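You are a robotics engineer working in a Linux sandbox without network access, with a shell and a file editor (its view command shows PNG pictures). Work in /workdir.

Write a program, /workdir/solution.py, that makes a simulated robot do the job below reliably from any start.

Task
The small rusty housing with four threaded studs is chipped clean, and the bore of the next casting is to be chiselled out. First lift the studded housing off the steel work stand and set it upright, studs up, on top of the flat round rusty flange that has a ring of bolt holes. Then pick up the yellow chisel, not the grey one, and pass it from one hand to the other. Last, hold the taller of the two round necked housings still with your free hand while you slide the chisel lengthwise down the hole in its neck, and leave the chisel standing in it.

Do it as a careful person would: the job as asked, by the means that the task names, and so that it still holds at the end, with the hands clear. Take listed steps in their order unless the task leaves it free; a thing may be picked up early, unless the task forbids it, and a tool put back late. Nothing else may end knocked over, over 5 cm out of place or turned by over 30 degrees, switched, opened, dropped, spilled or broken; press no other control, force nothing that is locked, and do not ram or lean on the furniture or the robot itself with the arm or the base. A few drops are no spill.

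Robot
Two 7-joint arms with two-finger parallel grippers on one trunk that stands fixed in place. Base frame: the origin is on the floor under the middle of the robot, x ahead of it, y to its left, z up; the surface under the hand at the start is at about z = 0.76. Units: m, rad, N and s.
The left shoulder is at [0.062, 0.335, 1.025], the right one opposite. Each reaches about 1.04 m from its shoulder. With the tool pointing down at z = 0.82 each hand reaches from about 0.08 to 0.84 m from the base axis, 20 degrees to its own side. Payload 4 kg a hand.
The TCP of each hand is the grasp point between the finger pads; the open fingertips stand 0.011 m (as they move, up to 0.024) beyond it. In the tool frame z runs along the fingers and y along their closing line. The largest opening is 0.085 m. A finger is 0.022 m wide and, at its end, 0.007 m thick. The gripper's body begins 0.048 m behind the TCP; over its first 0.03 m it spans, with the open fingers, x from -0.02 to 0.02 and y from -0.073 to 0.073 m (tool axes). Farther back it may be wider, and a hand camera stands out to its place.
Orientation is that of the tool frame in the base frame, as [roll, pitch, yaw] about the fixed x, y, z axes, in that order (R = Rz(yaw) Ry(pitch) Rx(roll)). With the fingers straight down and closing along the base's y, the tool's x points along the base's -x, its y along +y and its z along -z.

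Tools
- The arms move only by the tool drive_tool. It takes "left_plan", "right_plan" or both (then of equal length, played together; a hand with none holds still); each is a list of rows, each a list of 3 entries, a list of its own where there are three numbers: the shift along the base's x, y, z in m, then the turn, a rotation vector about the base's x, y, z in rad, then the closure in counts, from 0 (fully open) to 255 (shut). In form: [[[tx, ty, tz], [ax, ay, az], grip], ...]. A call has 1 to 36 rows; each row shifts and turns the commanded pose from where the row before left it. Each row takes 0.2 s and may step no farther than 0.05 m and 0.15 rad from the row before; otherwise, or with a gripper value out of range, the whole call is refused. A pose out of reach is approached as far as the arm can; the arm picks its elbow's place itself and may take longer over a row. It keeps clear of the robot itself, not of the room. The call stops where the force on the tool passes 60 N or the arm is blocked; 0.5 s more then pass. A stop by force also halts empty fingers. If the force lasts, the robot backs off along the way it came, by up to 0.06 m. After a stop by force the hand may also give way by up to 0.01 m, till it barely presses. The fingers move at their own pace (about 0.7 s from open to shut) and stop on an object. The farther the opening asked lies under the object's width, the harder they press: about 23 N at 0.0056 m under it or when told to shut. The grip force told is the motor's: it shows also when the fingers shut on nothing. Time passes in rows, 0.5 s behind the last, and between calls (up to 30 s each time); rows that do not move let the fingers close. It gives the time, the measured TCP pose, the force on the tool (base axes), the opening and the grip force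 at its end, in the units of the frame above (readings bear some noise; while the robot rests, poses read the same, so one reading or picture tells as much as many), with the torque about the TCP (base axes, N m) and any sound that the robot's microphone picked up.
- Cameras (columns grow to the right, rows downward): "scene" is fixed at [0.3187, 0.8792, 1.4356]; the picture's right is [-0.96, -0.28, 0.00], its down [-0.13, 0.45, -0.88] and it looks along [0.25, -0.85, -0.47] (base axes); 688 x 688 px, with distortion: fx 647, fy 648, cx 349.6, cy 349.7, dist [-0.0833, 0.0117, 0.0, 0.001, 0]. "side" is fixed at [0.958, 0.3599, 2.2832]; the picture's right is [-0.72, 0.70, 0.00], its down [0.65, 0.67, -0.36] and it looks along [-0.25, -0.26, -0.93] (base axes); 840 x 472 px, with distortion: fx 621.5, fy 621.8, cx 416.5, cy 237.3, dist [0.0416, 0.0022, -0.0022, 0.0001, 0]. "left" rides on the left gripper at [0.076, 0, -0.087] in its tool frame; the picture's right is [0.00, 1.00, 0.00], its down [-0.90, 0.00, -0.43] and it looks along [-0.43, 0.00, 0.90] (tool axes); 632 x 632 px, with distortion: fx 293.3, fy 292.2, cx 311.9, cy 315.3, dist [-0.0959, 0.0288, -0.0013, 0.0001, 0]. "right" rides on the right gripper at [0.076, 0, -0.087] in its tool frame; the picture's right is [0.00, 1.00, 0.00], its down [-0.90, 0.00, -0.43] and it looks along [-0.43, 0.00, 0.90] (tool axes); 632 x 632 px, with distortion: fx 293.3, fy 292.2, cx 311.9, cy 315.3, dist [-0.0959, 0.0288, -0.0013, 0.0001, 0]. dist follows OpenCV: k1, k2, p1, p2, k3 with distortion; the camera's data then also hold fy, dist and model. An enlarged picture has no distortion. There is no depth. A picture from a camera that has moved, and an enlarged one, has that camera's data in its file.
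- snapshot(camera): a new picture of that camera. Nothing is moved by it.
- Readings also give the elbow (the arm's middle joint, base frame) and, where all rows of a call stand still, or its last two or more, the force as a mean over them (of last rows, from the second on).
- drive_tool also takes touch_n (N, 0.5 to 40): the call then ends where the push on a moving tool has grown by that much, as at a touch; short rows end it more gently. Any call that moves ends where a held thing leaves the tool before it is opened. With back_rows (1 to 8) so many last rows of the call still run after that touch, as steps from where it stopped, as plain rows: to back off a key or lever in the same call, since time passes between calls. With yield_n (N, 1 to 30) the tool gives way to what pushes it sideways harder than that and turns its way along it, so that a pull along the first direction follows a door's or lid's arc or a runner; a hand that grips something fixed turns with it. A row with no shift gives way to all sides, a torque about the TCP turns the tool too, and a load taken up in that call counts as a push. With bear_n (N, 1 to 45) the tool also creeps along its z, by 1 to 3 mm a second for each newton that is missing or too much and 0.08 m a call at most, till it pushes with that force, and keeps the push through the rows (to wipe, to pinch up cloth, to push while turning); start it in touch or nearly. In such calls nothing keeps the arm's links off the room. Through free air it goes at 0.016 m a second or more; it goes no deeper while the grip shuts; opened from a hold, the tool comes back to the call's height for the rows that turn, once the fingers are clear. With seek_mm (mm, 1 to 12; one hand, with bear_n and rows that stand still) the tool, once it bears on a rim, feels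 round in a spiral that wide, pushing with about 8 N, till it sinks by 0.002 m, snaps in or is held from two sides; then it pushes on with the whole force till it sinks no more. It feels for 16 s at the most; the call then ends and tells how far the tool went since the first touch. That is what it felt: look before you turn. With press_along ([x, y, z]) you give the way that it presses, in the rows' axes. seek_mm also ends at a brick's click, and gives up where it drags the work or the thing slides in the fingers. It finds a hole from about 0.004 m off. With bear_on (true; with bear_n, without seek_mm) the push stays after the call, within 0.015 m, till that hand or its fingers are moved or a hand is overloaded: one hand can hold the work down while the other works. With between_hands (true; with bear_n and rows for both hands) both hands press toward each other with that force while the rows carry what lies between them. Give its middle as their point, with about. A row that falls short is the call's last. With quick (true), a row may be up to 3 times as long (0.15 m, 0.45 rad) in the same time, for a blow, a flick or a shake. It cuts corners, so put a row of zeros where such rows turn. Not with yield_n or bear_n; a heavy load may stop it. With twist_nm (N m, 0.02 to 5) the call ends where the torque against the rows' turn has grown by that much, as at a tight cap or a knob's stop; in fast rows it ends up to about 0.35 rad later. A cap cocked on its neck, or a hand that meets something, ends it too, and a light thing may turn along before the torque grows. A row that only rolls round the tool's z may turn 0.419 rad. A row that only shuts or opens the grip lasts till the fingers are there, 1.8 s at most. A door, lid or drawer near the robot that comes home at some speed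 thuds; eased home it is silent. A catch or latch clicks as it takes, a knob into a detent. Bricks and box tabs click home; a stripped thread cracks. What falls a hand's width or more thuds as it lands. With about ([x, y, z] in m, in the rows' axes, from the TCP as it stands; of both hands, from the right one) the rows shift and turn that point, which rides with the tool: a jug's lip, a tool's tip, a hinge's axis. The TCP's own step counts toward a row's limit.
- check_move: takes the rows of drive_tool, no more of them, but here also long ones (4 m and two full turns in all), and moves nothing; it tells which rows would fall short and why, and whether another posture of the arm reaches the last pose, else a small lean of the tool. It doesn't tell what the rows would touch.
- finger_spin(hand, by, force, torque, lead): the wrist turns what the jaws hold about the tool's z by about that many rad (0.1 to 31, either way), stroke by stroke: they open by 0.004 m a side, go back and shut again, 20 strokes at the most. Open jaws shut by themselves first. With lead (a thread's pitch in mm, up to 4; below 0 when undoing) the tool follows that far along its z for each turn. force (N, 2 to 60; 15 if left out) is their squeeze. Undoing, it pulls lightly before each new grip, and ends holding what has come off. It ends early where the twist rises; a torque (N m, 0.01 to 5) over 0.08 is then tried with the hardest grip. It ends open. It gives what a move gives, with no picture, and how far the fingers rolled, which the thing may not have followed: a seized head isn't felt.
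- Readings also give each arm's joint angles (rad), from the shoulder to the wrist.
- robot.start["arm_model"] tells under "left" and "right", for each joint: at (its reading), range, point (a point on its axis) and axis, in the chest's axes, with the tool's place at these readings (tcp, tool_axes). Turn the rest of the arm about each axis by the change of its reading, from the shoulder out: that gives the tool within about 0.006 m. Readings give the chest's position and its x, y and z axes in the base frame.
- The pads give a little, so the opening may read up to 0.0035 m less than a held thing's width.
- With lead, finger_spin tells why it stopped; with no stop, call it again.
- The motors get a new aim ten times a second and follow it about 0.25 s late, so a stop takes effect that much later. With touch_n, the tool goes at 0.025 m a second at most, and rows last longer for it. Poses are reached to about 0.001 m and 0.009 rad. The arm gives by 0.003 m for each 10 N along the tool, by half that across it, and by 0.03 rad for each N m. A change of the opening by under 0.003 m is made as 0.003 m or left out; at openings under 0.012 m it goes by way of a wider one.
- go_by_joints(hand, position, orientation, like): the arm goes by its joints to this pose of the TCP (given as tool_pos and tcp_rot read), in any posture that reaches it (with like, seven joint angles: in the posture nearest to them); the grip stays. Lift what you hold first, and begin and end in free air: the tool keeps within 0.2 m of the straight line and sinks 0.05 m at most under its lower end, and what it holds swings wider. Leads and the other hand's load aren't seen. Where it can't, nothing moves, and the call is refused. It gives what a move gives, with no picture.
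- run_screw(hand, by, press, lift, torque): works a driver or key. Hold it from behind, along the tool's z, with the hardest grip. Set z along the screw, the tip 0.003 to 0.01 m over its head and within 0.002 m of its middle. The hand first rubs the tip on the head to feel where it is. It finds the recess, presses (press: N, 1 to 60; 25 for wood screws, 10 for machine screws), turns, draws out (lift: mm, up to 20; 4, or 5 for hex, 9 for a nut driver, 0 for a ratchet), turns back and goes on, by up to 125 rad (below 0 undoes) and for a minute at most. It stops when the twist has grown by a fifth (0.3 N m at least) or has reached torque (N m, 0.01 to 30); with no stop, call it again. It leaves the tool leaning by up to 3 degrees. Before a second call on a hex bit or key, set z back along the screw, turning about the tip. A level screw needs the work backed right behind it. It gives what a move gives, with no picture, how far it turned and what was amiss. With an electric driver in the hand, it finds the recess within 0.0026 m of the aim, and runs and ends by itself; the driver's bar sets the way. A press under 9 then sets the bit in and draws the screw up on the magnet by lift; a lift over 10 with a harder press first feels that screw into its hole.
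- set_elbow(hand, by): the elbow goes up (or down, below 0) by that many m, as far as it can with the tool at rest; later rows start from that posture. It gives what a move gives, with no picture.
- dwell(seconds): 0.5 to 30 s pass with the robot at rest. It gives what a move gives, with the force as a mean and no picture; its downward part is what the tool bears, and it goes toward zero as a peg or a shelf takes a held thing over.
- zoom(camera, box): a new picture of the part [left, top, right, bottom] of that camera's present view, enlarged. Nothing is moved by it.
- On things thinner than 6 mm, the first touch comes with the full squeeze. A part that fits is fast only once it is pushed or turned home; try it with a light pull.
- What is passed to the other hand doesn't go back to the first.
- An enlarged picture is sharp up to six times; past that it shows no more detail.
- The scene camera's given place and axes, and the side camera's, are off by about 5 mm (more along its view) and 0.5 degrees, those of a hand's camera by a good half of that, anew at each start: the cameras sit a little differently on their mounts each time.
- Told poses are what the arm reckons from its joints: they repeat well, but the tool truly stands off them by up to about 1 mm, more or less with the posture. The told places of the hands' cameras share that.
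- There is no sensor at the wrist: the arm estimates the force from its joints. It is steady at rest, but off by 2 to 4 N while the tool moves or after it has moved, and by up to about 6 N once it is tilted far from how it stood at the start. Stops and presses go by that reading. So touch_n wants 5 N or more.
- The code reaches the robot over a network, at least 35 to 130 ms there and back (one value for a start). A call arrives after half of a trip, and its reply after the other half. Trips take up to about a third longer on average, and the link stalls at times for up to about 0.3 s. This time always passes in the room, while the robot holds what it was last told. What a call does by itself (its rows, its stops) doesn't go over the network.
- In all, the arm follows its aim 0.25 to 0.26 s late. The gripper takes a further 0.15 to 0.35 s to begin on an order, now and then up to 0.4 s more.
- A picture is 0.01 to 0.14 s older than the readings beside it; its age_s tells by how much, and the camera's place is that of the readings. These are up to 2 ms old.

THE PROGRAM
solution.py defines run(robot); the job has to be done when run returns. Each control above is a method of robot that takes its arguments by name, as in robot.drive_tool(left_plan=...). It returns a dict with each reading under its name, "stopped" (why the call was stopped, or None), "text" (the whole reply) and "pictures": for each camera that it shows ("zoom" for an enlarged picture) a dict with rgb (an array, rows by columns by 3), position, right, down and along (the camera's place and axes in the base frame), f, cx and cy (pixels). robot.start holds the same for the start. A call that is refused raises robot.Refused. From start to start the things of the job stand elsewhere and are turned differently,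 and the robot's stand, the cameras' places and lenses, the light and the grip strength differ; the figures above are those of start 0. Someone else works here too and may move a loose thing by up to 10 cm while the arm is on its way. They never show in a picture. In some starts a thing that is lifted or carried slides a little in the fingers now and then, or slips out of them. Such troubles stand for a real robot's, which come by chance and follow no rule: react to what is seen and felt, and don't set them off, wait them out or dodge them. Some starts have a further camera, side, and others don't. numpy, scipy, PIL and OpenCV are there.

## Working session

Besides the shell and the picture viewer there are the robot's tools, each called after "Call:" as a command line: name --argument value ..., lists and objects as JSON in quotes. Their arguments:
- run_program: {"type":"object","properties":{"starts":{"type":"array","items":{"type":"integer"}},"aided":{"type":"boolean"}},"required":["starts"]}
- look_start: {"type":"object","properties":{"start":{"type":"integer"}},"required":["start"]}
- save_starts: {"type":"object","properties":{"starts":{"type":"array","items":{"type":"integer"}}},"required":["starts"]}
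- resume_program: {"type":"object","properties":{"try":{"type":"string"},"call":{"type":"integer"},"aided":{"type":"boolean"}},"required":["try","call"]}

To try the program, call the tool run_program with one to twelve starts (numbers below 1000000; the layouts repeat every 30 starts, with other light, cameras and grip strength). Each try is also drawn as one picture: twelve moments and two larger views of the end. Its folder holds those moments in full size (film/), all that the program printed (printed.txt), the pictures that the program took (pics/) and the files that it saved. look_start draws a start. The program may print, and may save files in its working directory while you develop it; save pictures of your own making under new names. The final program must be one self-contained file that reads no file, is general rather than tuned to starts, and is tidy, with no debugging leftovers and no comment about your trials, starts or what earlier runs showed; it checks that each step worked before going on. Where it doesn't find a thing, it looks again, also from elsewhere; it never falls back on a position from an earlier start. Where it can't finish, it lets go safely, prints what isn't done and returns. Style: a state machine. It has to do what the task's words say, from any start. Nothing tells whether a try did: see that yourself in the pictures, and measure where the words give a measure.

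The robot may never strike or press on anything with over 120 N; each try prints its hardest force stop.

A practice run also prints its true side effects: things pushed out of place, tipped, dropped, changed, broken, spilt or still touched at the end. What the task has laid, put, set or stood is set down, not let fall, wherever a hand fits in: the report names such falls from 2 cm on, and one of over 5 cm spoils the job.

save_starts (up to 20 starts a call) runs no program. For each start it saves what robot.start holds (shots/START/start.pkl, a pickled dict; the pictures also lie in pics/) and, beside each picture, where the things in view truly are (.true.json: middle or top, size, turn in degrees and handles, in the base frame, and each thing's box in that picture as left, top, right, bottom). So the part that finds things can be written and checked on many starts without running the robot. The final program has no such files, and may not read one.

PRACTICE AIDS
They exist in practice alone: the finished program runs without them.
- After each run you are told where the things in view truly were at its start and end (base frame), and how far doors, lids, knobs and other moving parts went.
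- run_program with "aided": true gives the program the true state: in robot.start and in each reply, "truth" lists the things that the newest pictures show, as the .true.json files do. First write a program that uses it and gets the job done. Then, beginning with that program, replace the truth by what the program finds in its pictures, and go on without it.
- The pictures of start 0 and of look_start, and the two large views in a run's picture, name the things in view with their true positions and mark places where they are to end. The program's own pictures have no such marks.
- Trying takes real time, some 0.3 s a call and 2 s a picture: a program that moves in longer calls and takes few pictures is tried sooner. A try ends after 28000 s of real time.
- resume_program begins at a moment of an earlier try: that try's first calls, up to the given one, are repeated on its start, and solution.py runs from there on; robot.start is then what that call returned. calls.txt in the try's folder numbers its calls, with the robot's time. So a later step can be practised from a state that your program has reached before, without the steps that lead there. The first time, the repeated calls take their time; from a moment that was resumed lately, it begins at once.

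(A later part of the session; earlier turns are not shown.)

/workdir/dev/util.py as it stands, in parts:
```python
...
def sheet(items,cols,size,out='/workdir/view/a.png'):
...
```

```bash
cd /workdir && md5sum solution.py runs/03[567]_*/solution.py | cut -c1-32 | sort | uniq -c; grep -c "slipped" runs/03[567]_*/printed.txt | grep -v ":0"; cat runs/03[567]_*/printed.txt | sort | uniq -c; ls runs/037_start64740/pics | grep png | tr '\n' ' '; ls runs/037_start64740/film; for r in 035_start48659 037_start69688 037_start72162 037_start64740; do echo; echo $r; awk '{printf "%s:%s ", $1, substr($4,1,2)}' runs/$r/calls.txt; done
cat > /tmp/t14.py <<'EOF'
import sys; sys.path.insert(0,'/workdir/dev')
from util import *
R=sorted(glob.glob('/workdir/runs/03[567]_*'))
A=[];B=[]
for r in R:
    P=sorted(glob.glob(r+'/pics/*.png'))
    im=cv2.imread([p for p in P if 'right' in p][-1])[...,::-1]; A.append((r.split('start')[1],im[20:420,116:516]))
    Z=[p for p in P if 'zoom' in p]; B.append((r.split('start')[1],cv2.imread(Z[3])[...,::-1]))
sheet(A,8,230,'/workdir/view/a.png'); sheet(B,8,230,'/workdir/view/b.png')
EOF
python3 /tmp/t14.py
```

```text
     31 6bcd5f2cd9e3926eaedf2f371fcead49
runs/035_start41237/printed.txt:5
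runs/035_start44948/printed.txt:2
runs/035_start47422/printed.txt:2
runs/035_start49896/printed.txt:1
runs/035_start51133/printed.txt:5
runs/036_start54844/printed.txt:1
runs/036_start57318/printed.txt:4
runs/036_start61029/printed.txt:6
runs/037_start68451/printed.txt:3
runs/037_start75873/printed.txt:3
     30 The job is done.
      6 grip_chisel: the chisel slipped out of the left hand
      7 grip_chisel: the chisel slipped out of the right hand
      4 hold_casting: the chisel slipped out of the left hand
      1 move_chisel_clear: the chisel slipped out of the right hand
      5 raise_chisel: the chisel slipped out of the left hand
      9 raise_chisel: the chisel slipped out of the right hand
000_left.png 000_right.png 000_scene.png 000_side.png 003_left.png 005_left.png 008_left.png 011_right.png 013_right.png 015_right.png 019_zoom.png 022_zoom.png 027_right.png 041_right.png 054_zoom.png 057_zoom.png 062_right.png 066_right.png 077_left.png 078_right.png 092_right.png 095_right.png 098_right.png 102_right.png 104_right.png 114_left.png 115_right.png 00_0s.png
01_15s.png
02_52s.png
03_71s.png
04_82s.png
05_96s.png
06_111s.png
07_126s.png
08_142s.png
09_169s.png
10_187s.png
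11_209s.png

035_start48659
1:go 2:sn 3:go 4:sn 5:go 6:sn 7:go 8:sn 9:go 10:sn 11:go 12:sn 13:dr 14:go 15:zo 16:go 17:zo 18:go 19:dr 20:dr 21:sn 22:dr 23:dr 24:dr 25:dr 26:dr 27:go 28:go 29:go 30:dr 31:sn 32:dr 33:dr 34:dr 35:dr 36:dr 37:dr 38:dr 39:dr 40:go 41:zo 42:go 43:zo 44:go 45:dr 46:dr 47:sn 48:dr 49:dr 50:sn 51:dr 52:dr 53:dr 54:dr 55:go 56:sn 57:go 58:sn 59:go 60:dr 61:dr 62:sn 63:dr 64:dr 65:sn 66:dr 67:dr 68:dr 69:dr 70:go 71:dr 72:dr 73:go 74:sn 75:sn 76:dr 77:dr 78:dr 79:dr 80:dr 81:dr 82:dr 83:dr 84:dr 85:dr 86:sn 87:dr 88:dr 89:sn 90:dr 91:dr 92:sn 93:dr 94:dr 95:sn 96:dr 97:sn 98:dr 99:dr 100:dr 101:dr 102:dr 103:dr 104:dr 105:dr 106:sn 107:sn 
037_start69688
1:go 2:sn 3:go 4:sn 5:go 6:sn 7:go 8:sn 9:go 10:sn 11:go 12:sn 13:dr 14:go 15:zo 16:go 17:zo 18:go 19:dr 20:dr 21:sn 22:dr 23:dr 24:dr 25:dr 26:dr 27:go 28:go 29:go 30:dr 31:sn 32:dr 33:dr 34:dr 35:dr 36:dr 37:dr 38:dr 39:dr 40:go 41:zo 42:go 43:zo 44:go 45:dr 46:dr 47:sn 48:dr 49:dr 50:sn 51:dr 52:dr 53:dr 54:dr 55:go 56:sn 57:go 58:sn 59:go 60:dr 61:dr 62:sn 63:dr 64:dr 65:sn 66:dr 67:dr 68:dr 69:dr 70:go 71:dr 72:dr 73:go 74:sn 75:sn 76:dr 77:dr 78:dr 79:dr 80:dr 81:dr 82:dr 83:dr 84:dr 85:dr 86:sn 87:dr 88:dr 89:sn 90:dr 91:dr 92:sn 93:dr 94:dr 95:sn 96:dr 97:sn 98:dr 99:dr 100:dr 101:dr 102:dr 103:dr 104:dr 105:dr 106:sn 107:sn 
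037_start72162
1:go 2:sn 3:go 4:sn 5:go 6:sn 7:go 8:sn 9:go 10:sn 11:go 12:sn 13:dr 14:go 15:zo 16:go 17:zo 18:go 19:dr 20:dr 21:sn 22:dr 23:dr 24:dr 25:dr 26:dr 27:go 28:go 29:go 30:dr 31:sn 32:dr 33:dr 34:dr 35:dr 36:dr 37:dr 38:dr 39:dr 40:go 41:zo 42:go 43:zo 44:go 45:dr 46:dr 47:sn 48:dr 49:dr 50:dr 51:dr 52:dr 53:dr 54:go 55:sn 56:go 57:sn 58:go 59:dr 60:dr 61:sn 62:dr 63:dr 64:sn 65:dr 66:dr 67:dr 68:dr 69:go 70:dr 71:dr 72:go 73:sn 74:sn 75:dr 76:dr 77:dr 78:dr 79:dr 80:dr 81:dr 82:dr 83:dr 84:dr 85:sn 86:dr 87:dr 88:sn 89:dr 90:dr 91:sn 92:dr 93:dr 94:sn 95:dr 96:sn 97:dr 98:dr 99:dr 100:dr 101:dr 102:dr 103:dr 104:dr 105:sn 106:sn 
037_start64740
1:go 2:sn 3:go 4:sn 5:go 6:sn 7:go 8:sn 9:go 10:sn 11:go 12:sn 13:dr 14:go 15:zo 16:go 17:zo 18:go 19:dr 20:dr 21:sn 22:dr 23:dr 24:dr 25:dr 26:dr 27:go 28:go 29:go 30:dr 31:sn 32:dr 33:dr 34:dr 35:dr 36:dr 37:dr 38:dr 39:dr 40:go 41:zo 42:go 43:zo 44:go 45:dr 46:dr 47:sn 48:dr 49:dr 50:sn 51:dr 52:dr 53:dr 54:dr 55:go 56:dr 57:dr 58:go 59:sn 60:sn 61:dr 62:dr 63:dr 64:dr 65:dr 66:dr 67:dr 68:dr 69:dr 70:dr 71:sn 72:dr 73:dr 74:sn 75:dr 76:dr 77:sn 78:dr 79:dr 80:sn 81:dr 82:sn 83:dr 84:dr 85:dr 86:dr 87:dr 88:dr 89:dr 90:dr 91:sn 92:sn 
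```

View /workdir/view/a.png

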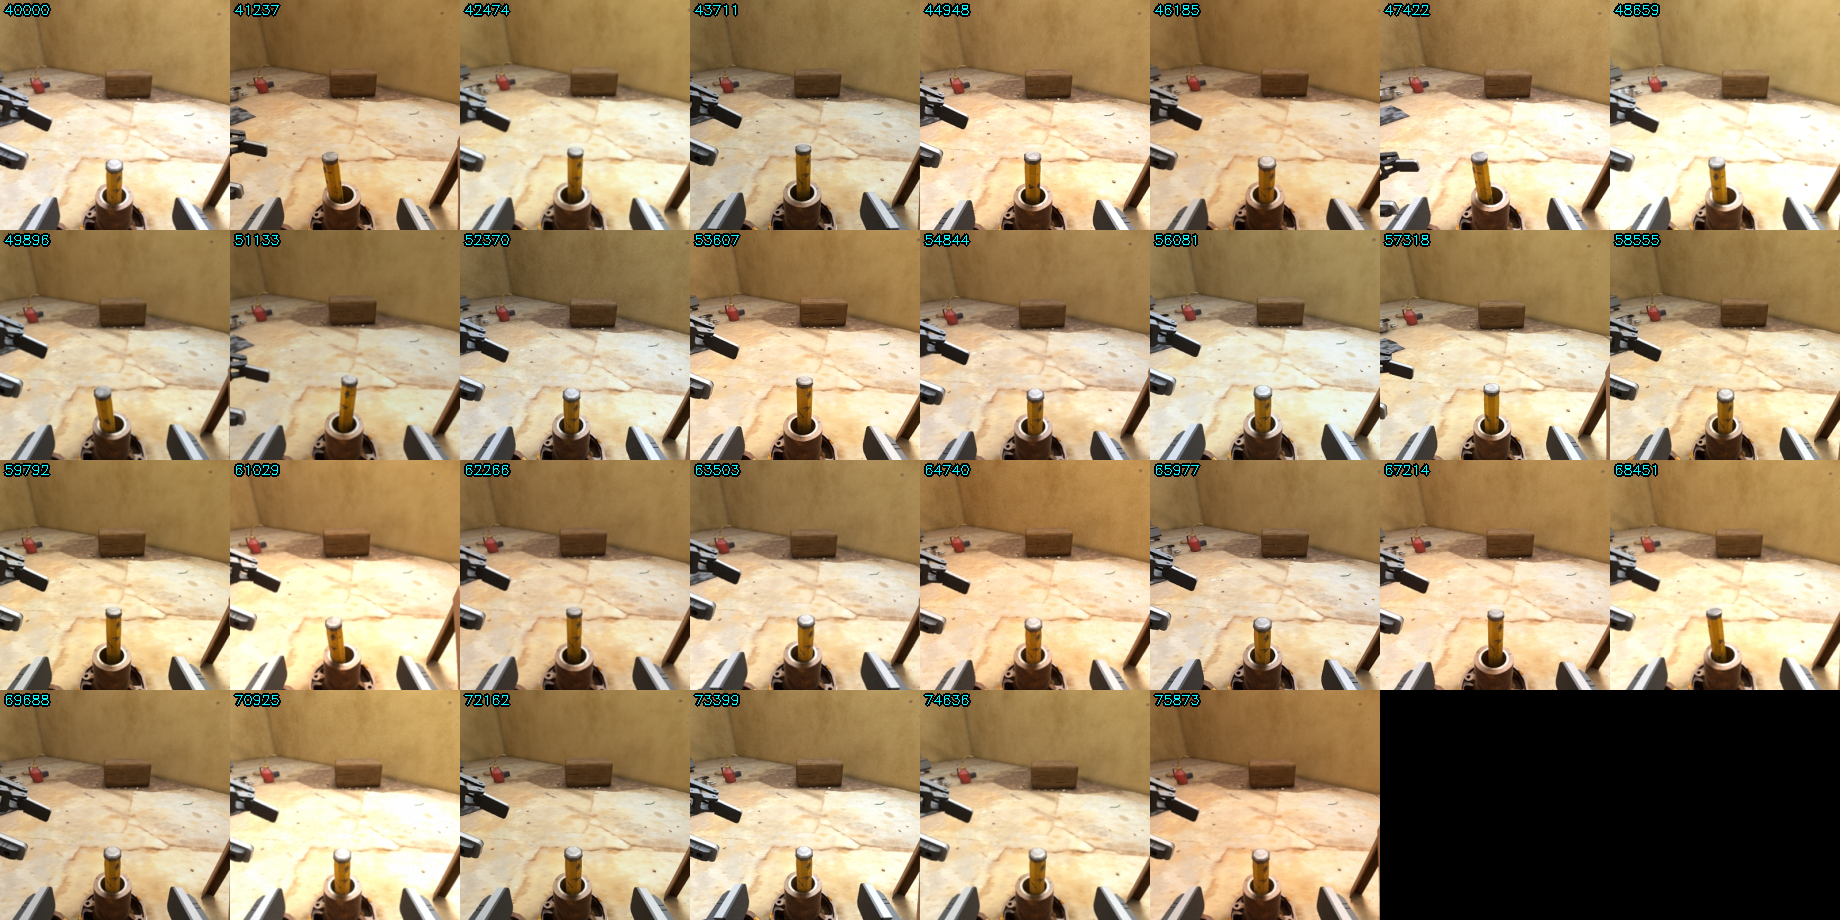

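View /workdir/view/b.png

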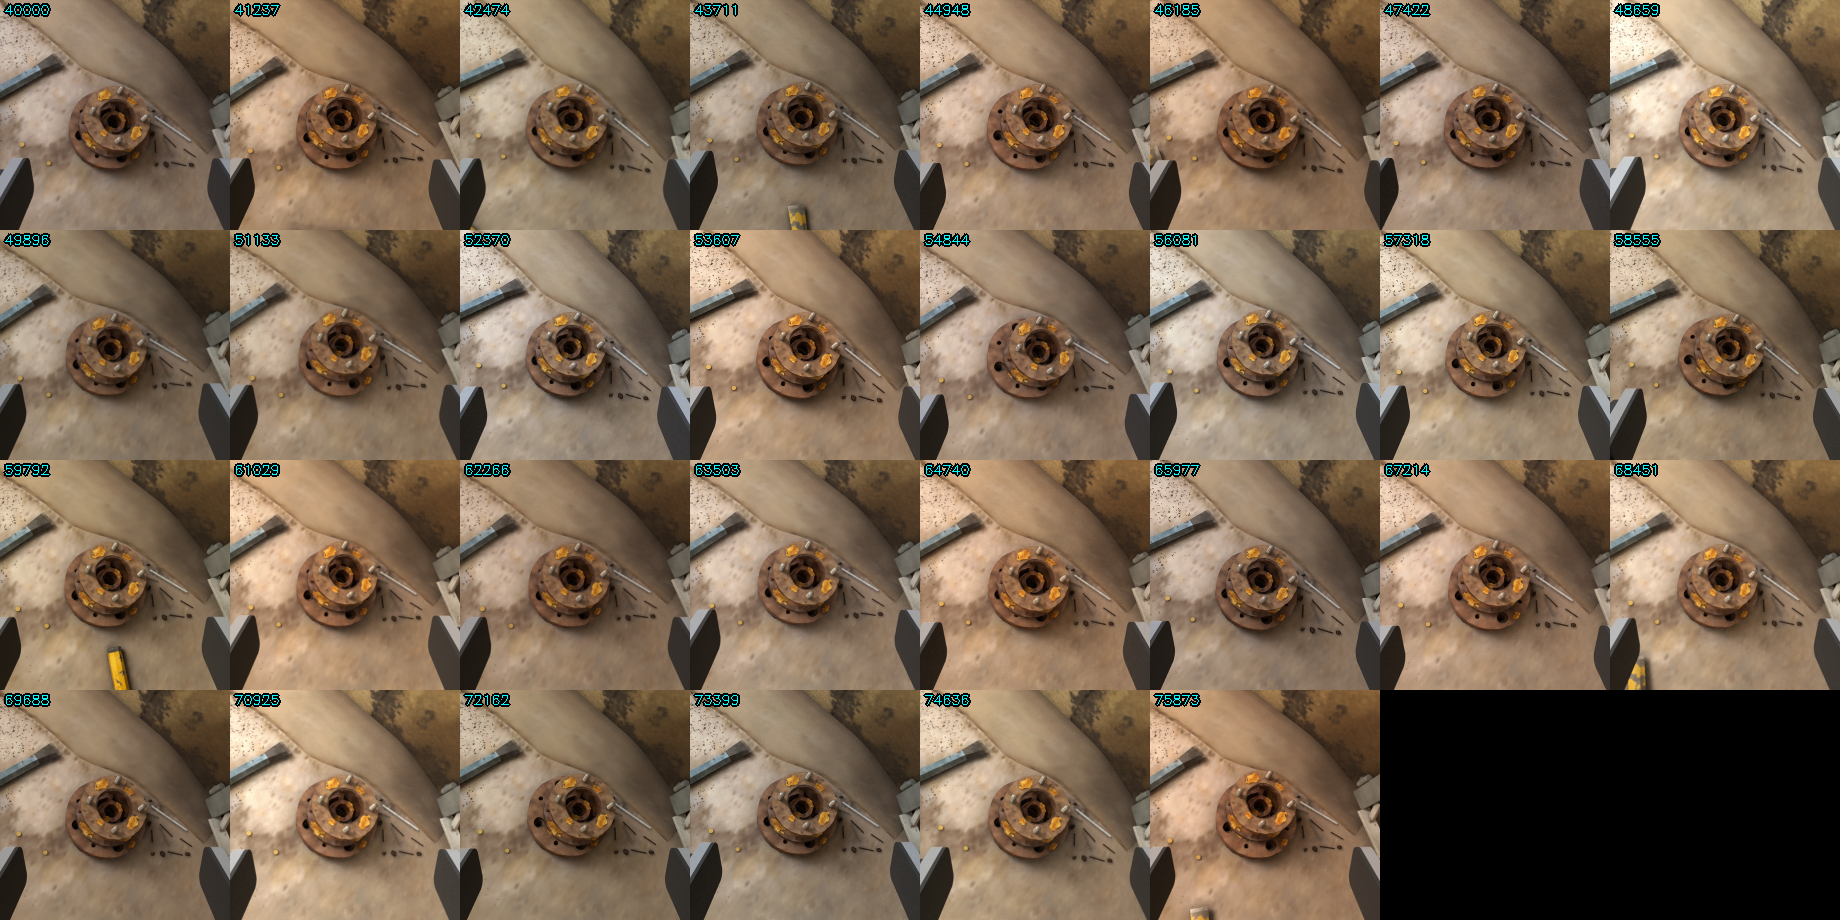

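```bash
cd /workdir && cat > /tmp/t15.py <<'EOF'
import sys; sys.path.insert(0,'/workdir/dev')
from util import *
A=[]
for r in ('035_start48659','037_start69688','037_start72162'):
    P=sorted(glob.glob(f'/workdir/runs/{r}/pics/*.png')); k=max(i for i,p in enumerate(P) if 'zoom' in p)
    for p in P[k+1:k+6]: A.append((r[4:]+' '+os.path.basename(p),cv2.imread(p)[...,::-1]))
sheet(A,5,370)
EOF
python3 /tmp/t15.py; sed -n 45,55p runs/037_start72162/calls.txt
```

```text
45 115.8 s drive_tool
46 117.5 s drive_tool
47 117.6 s snapshot
48 120.0 s drive_tool
49 122.6 s drive_tool
50 123.4 s drive_tool
51 124.9 s drive_tool
52 127.5 s drive_tool
53 130.1 s drive_tool
54 136.9 s go_by_joints
55 137.0 s snapshot
```

View /workdir/view/a.png

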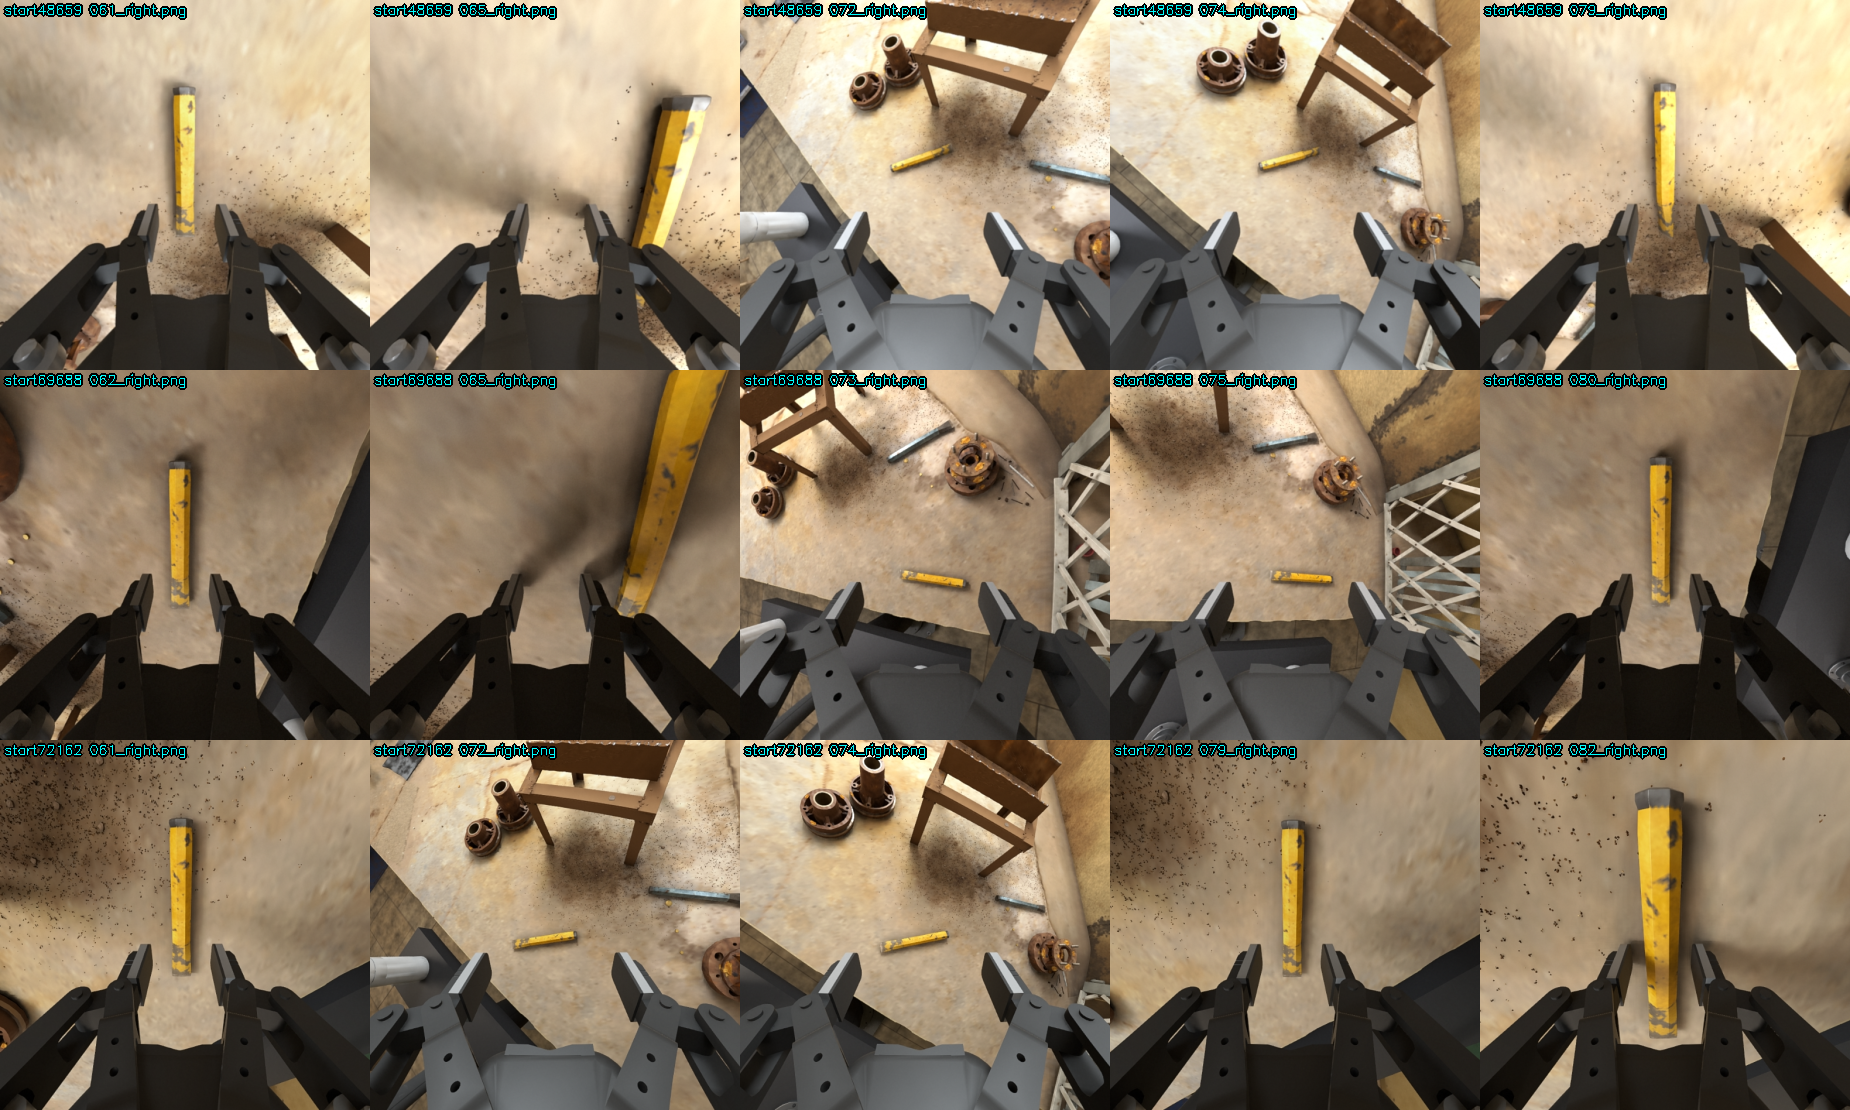

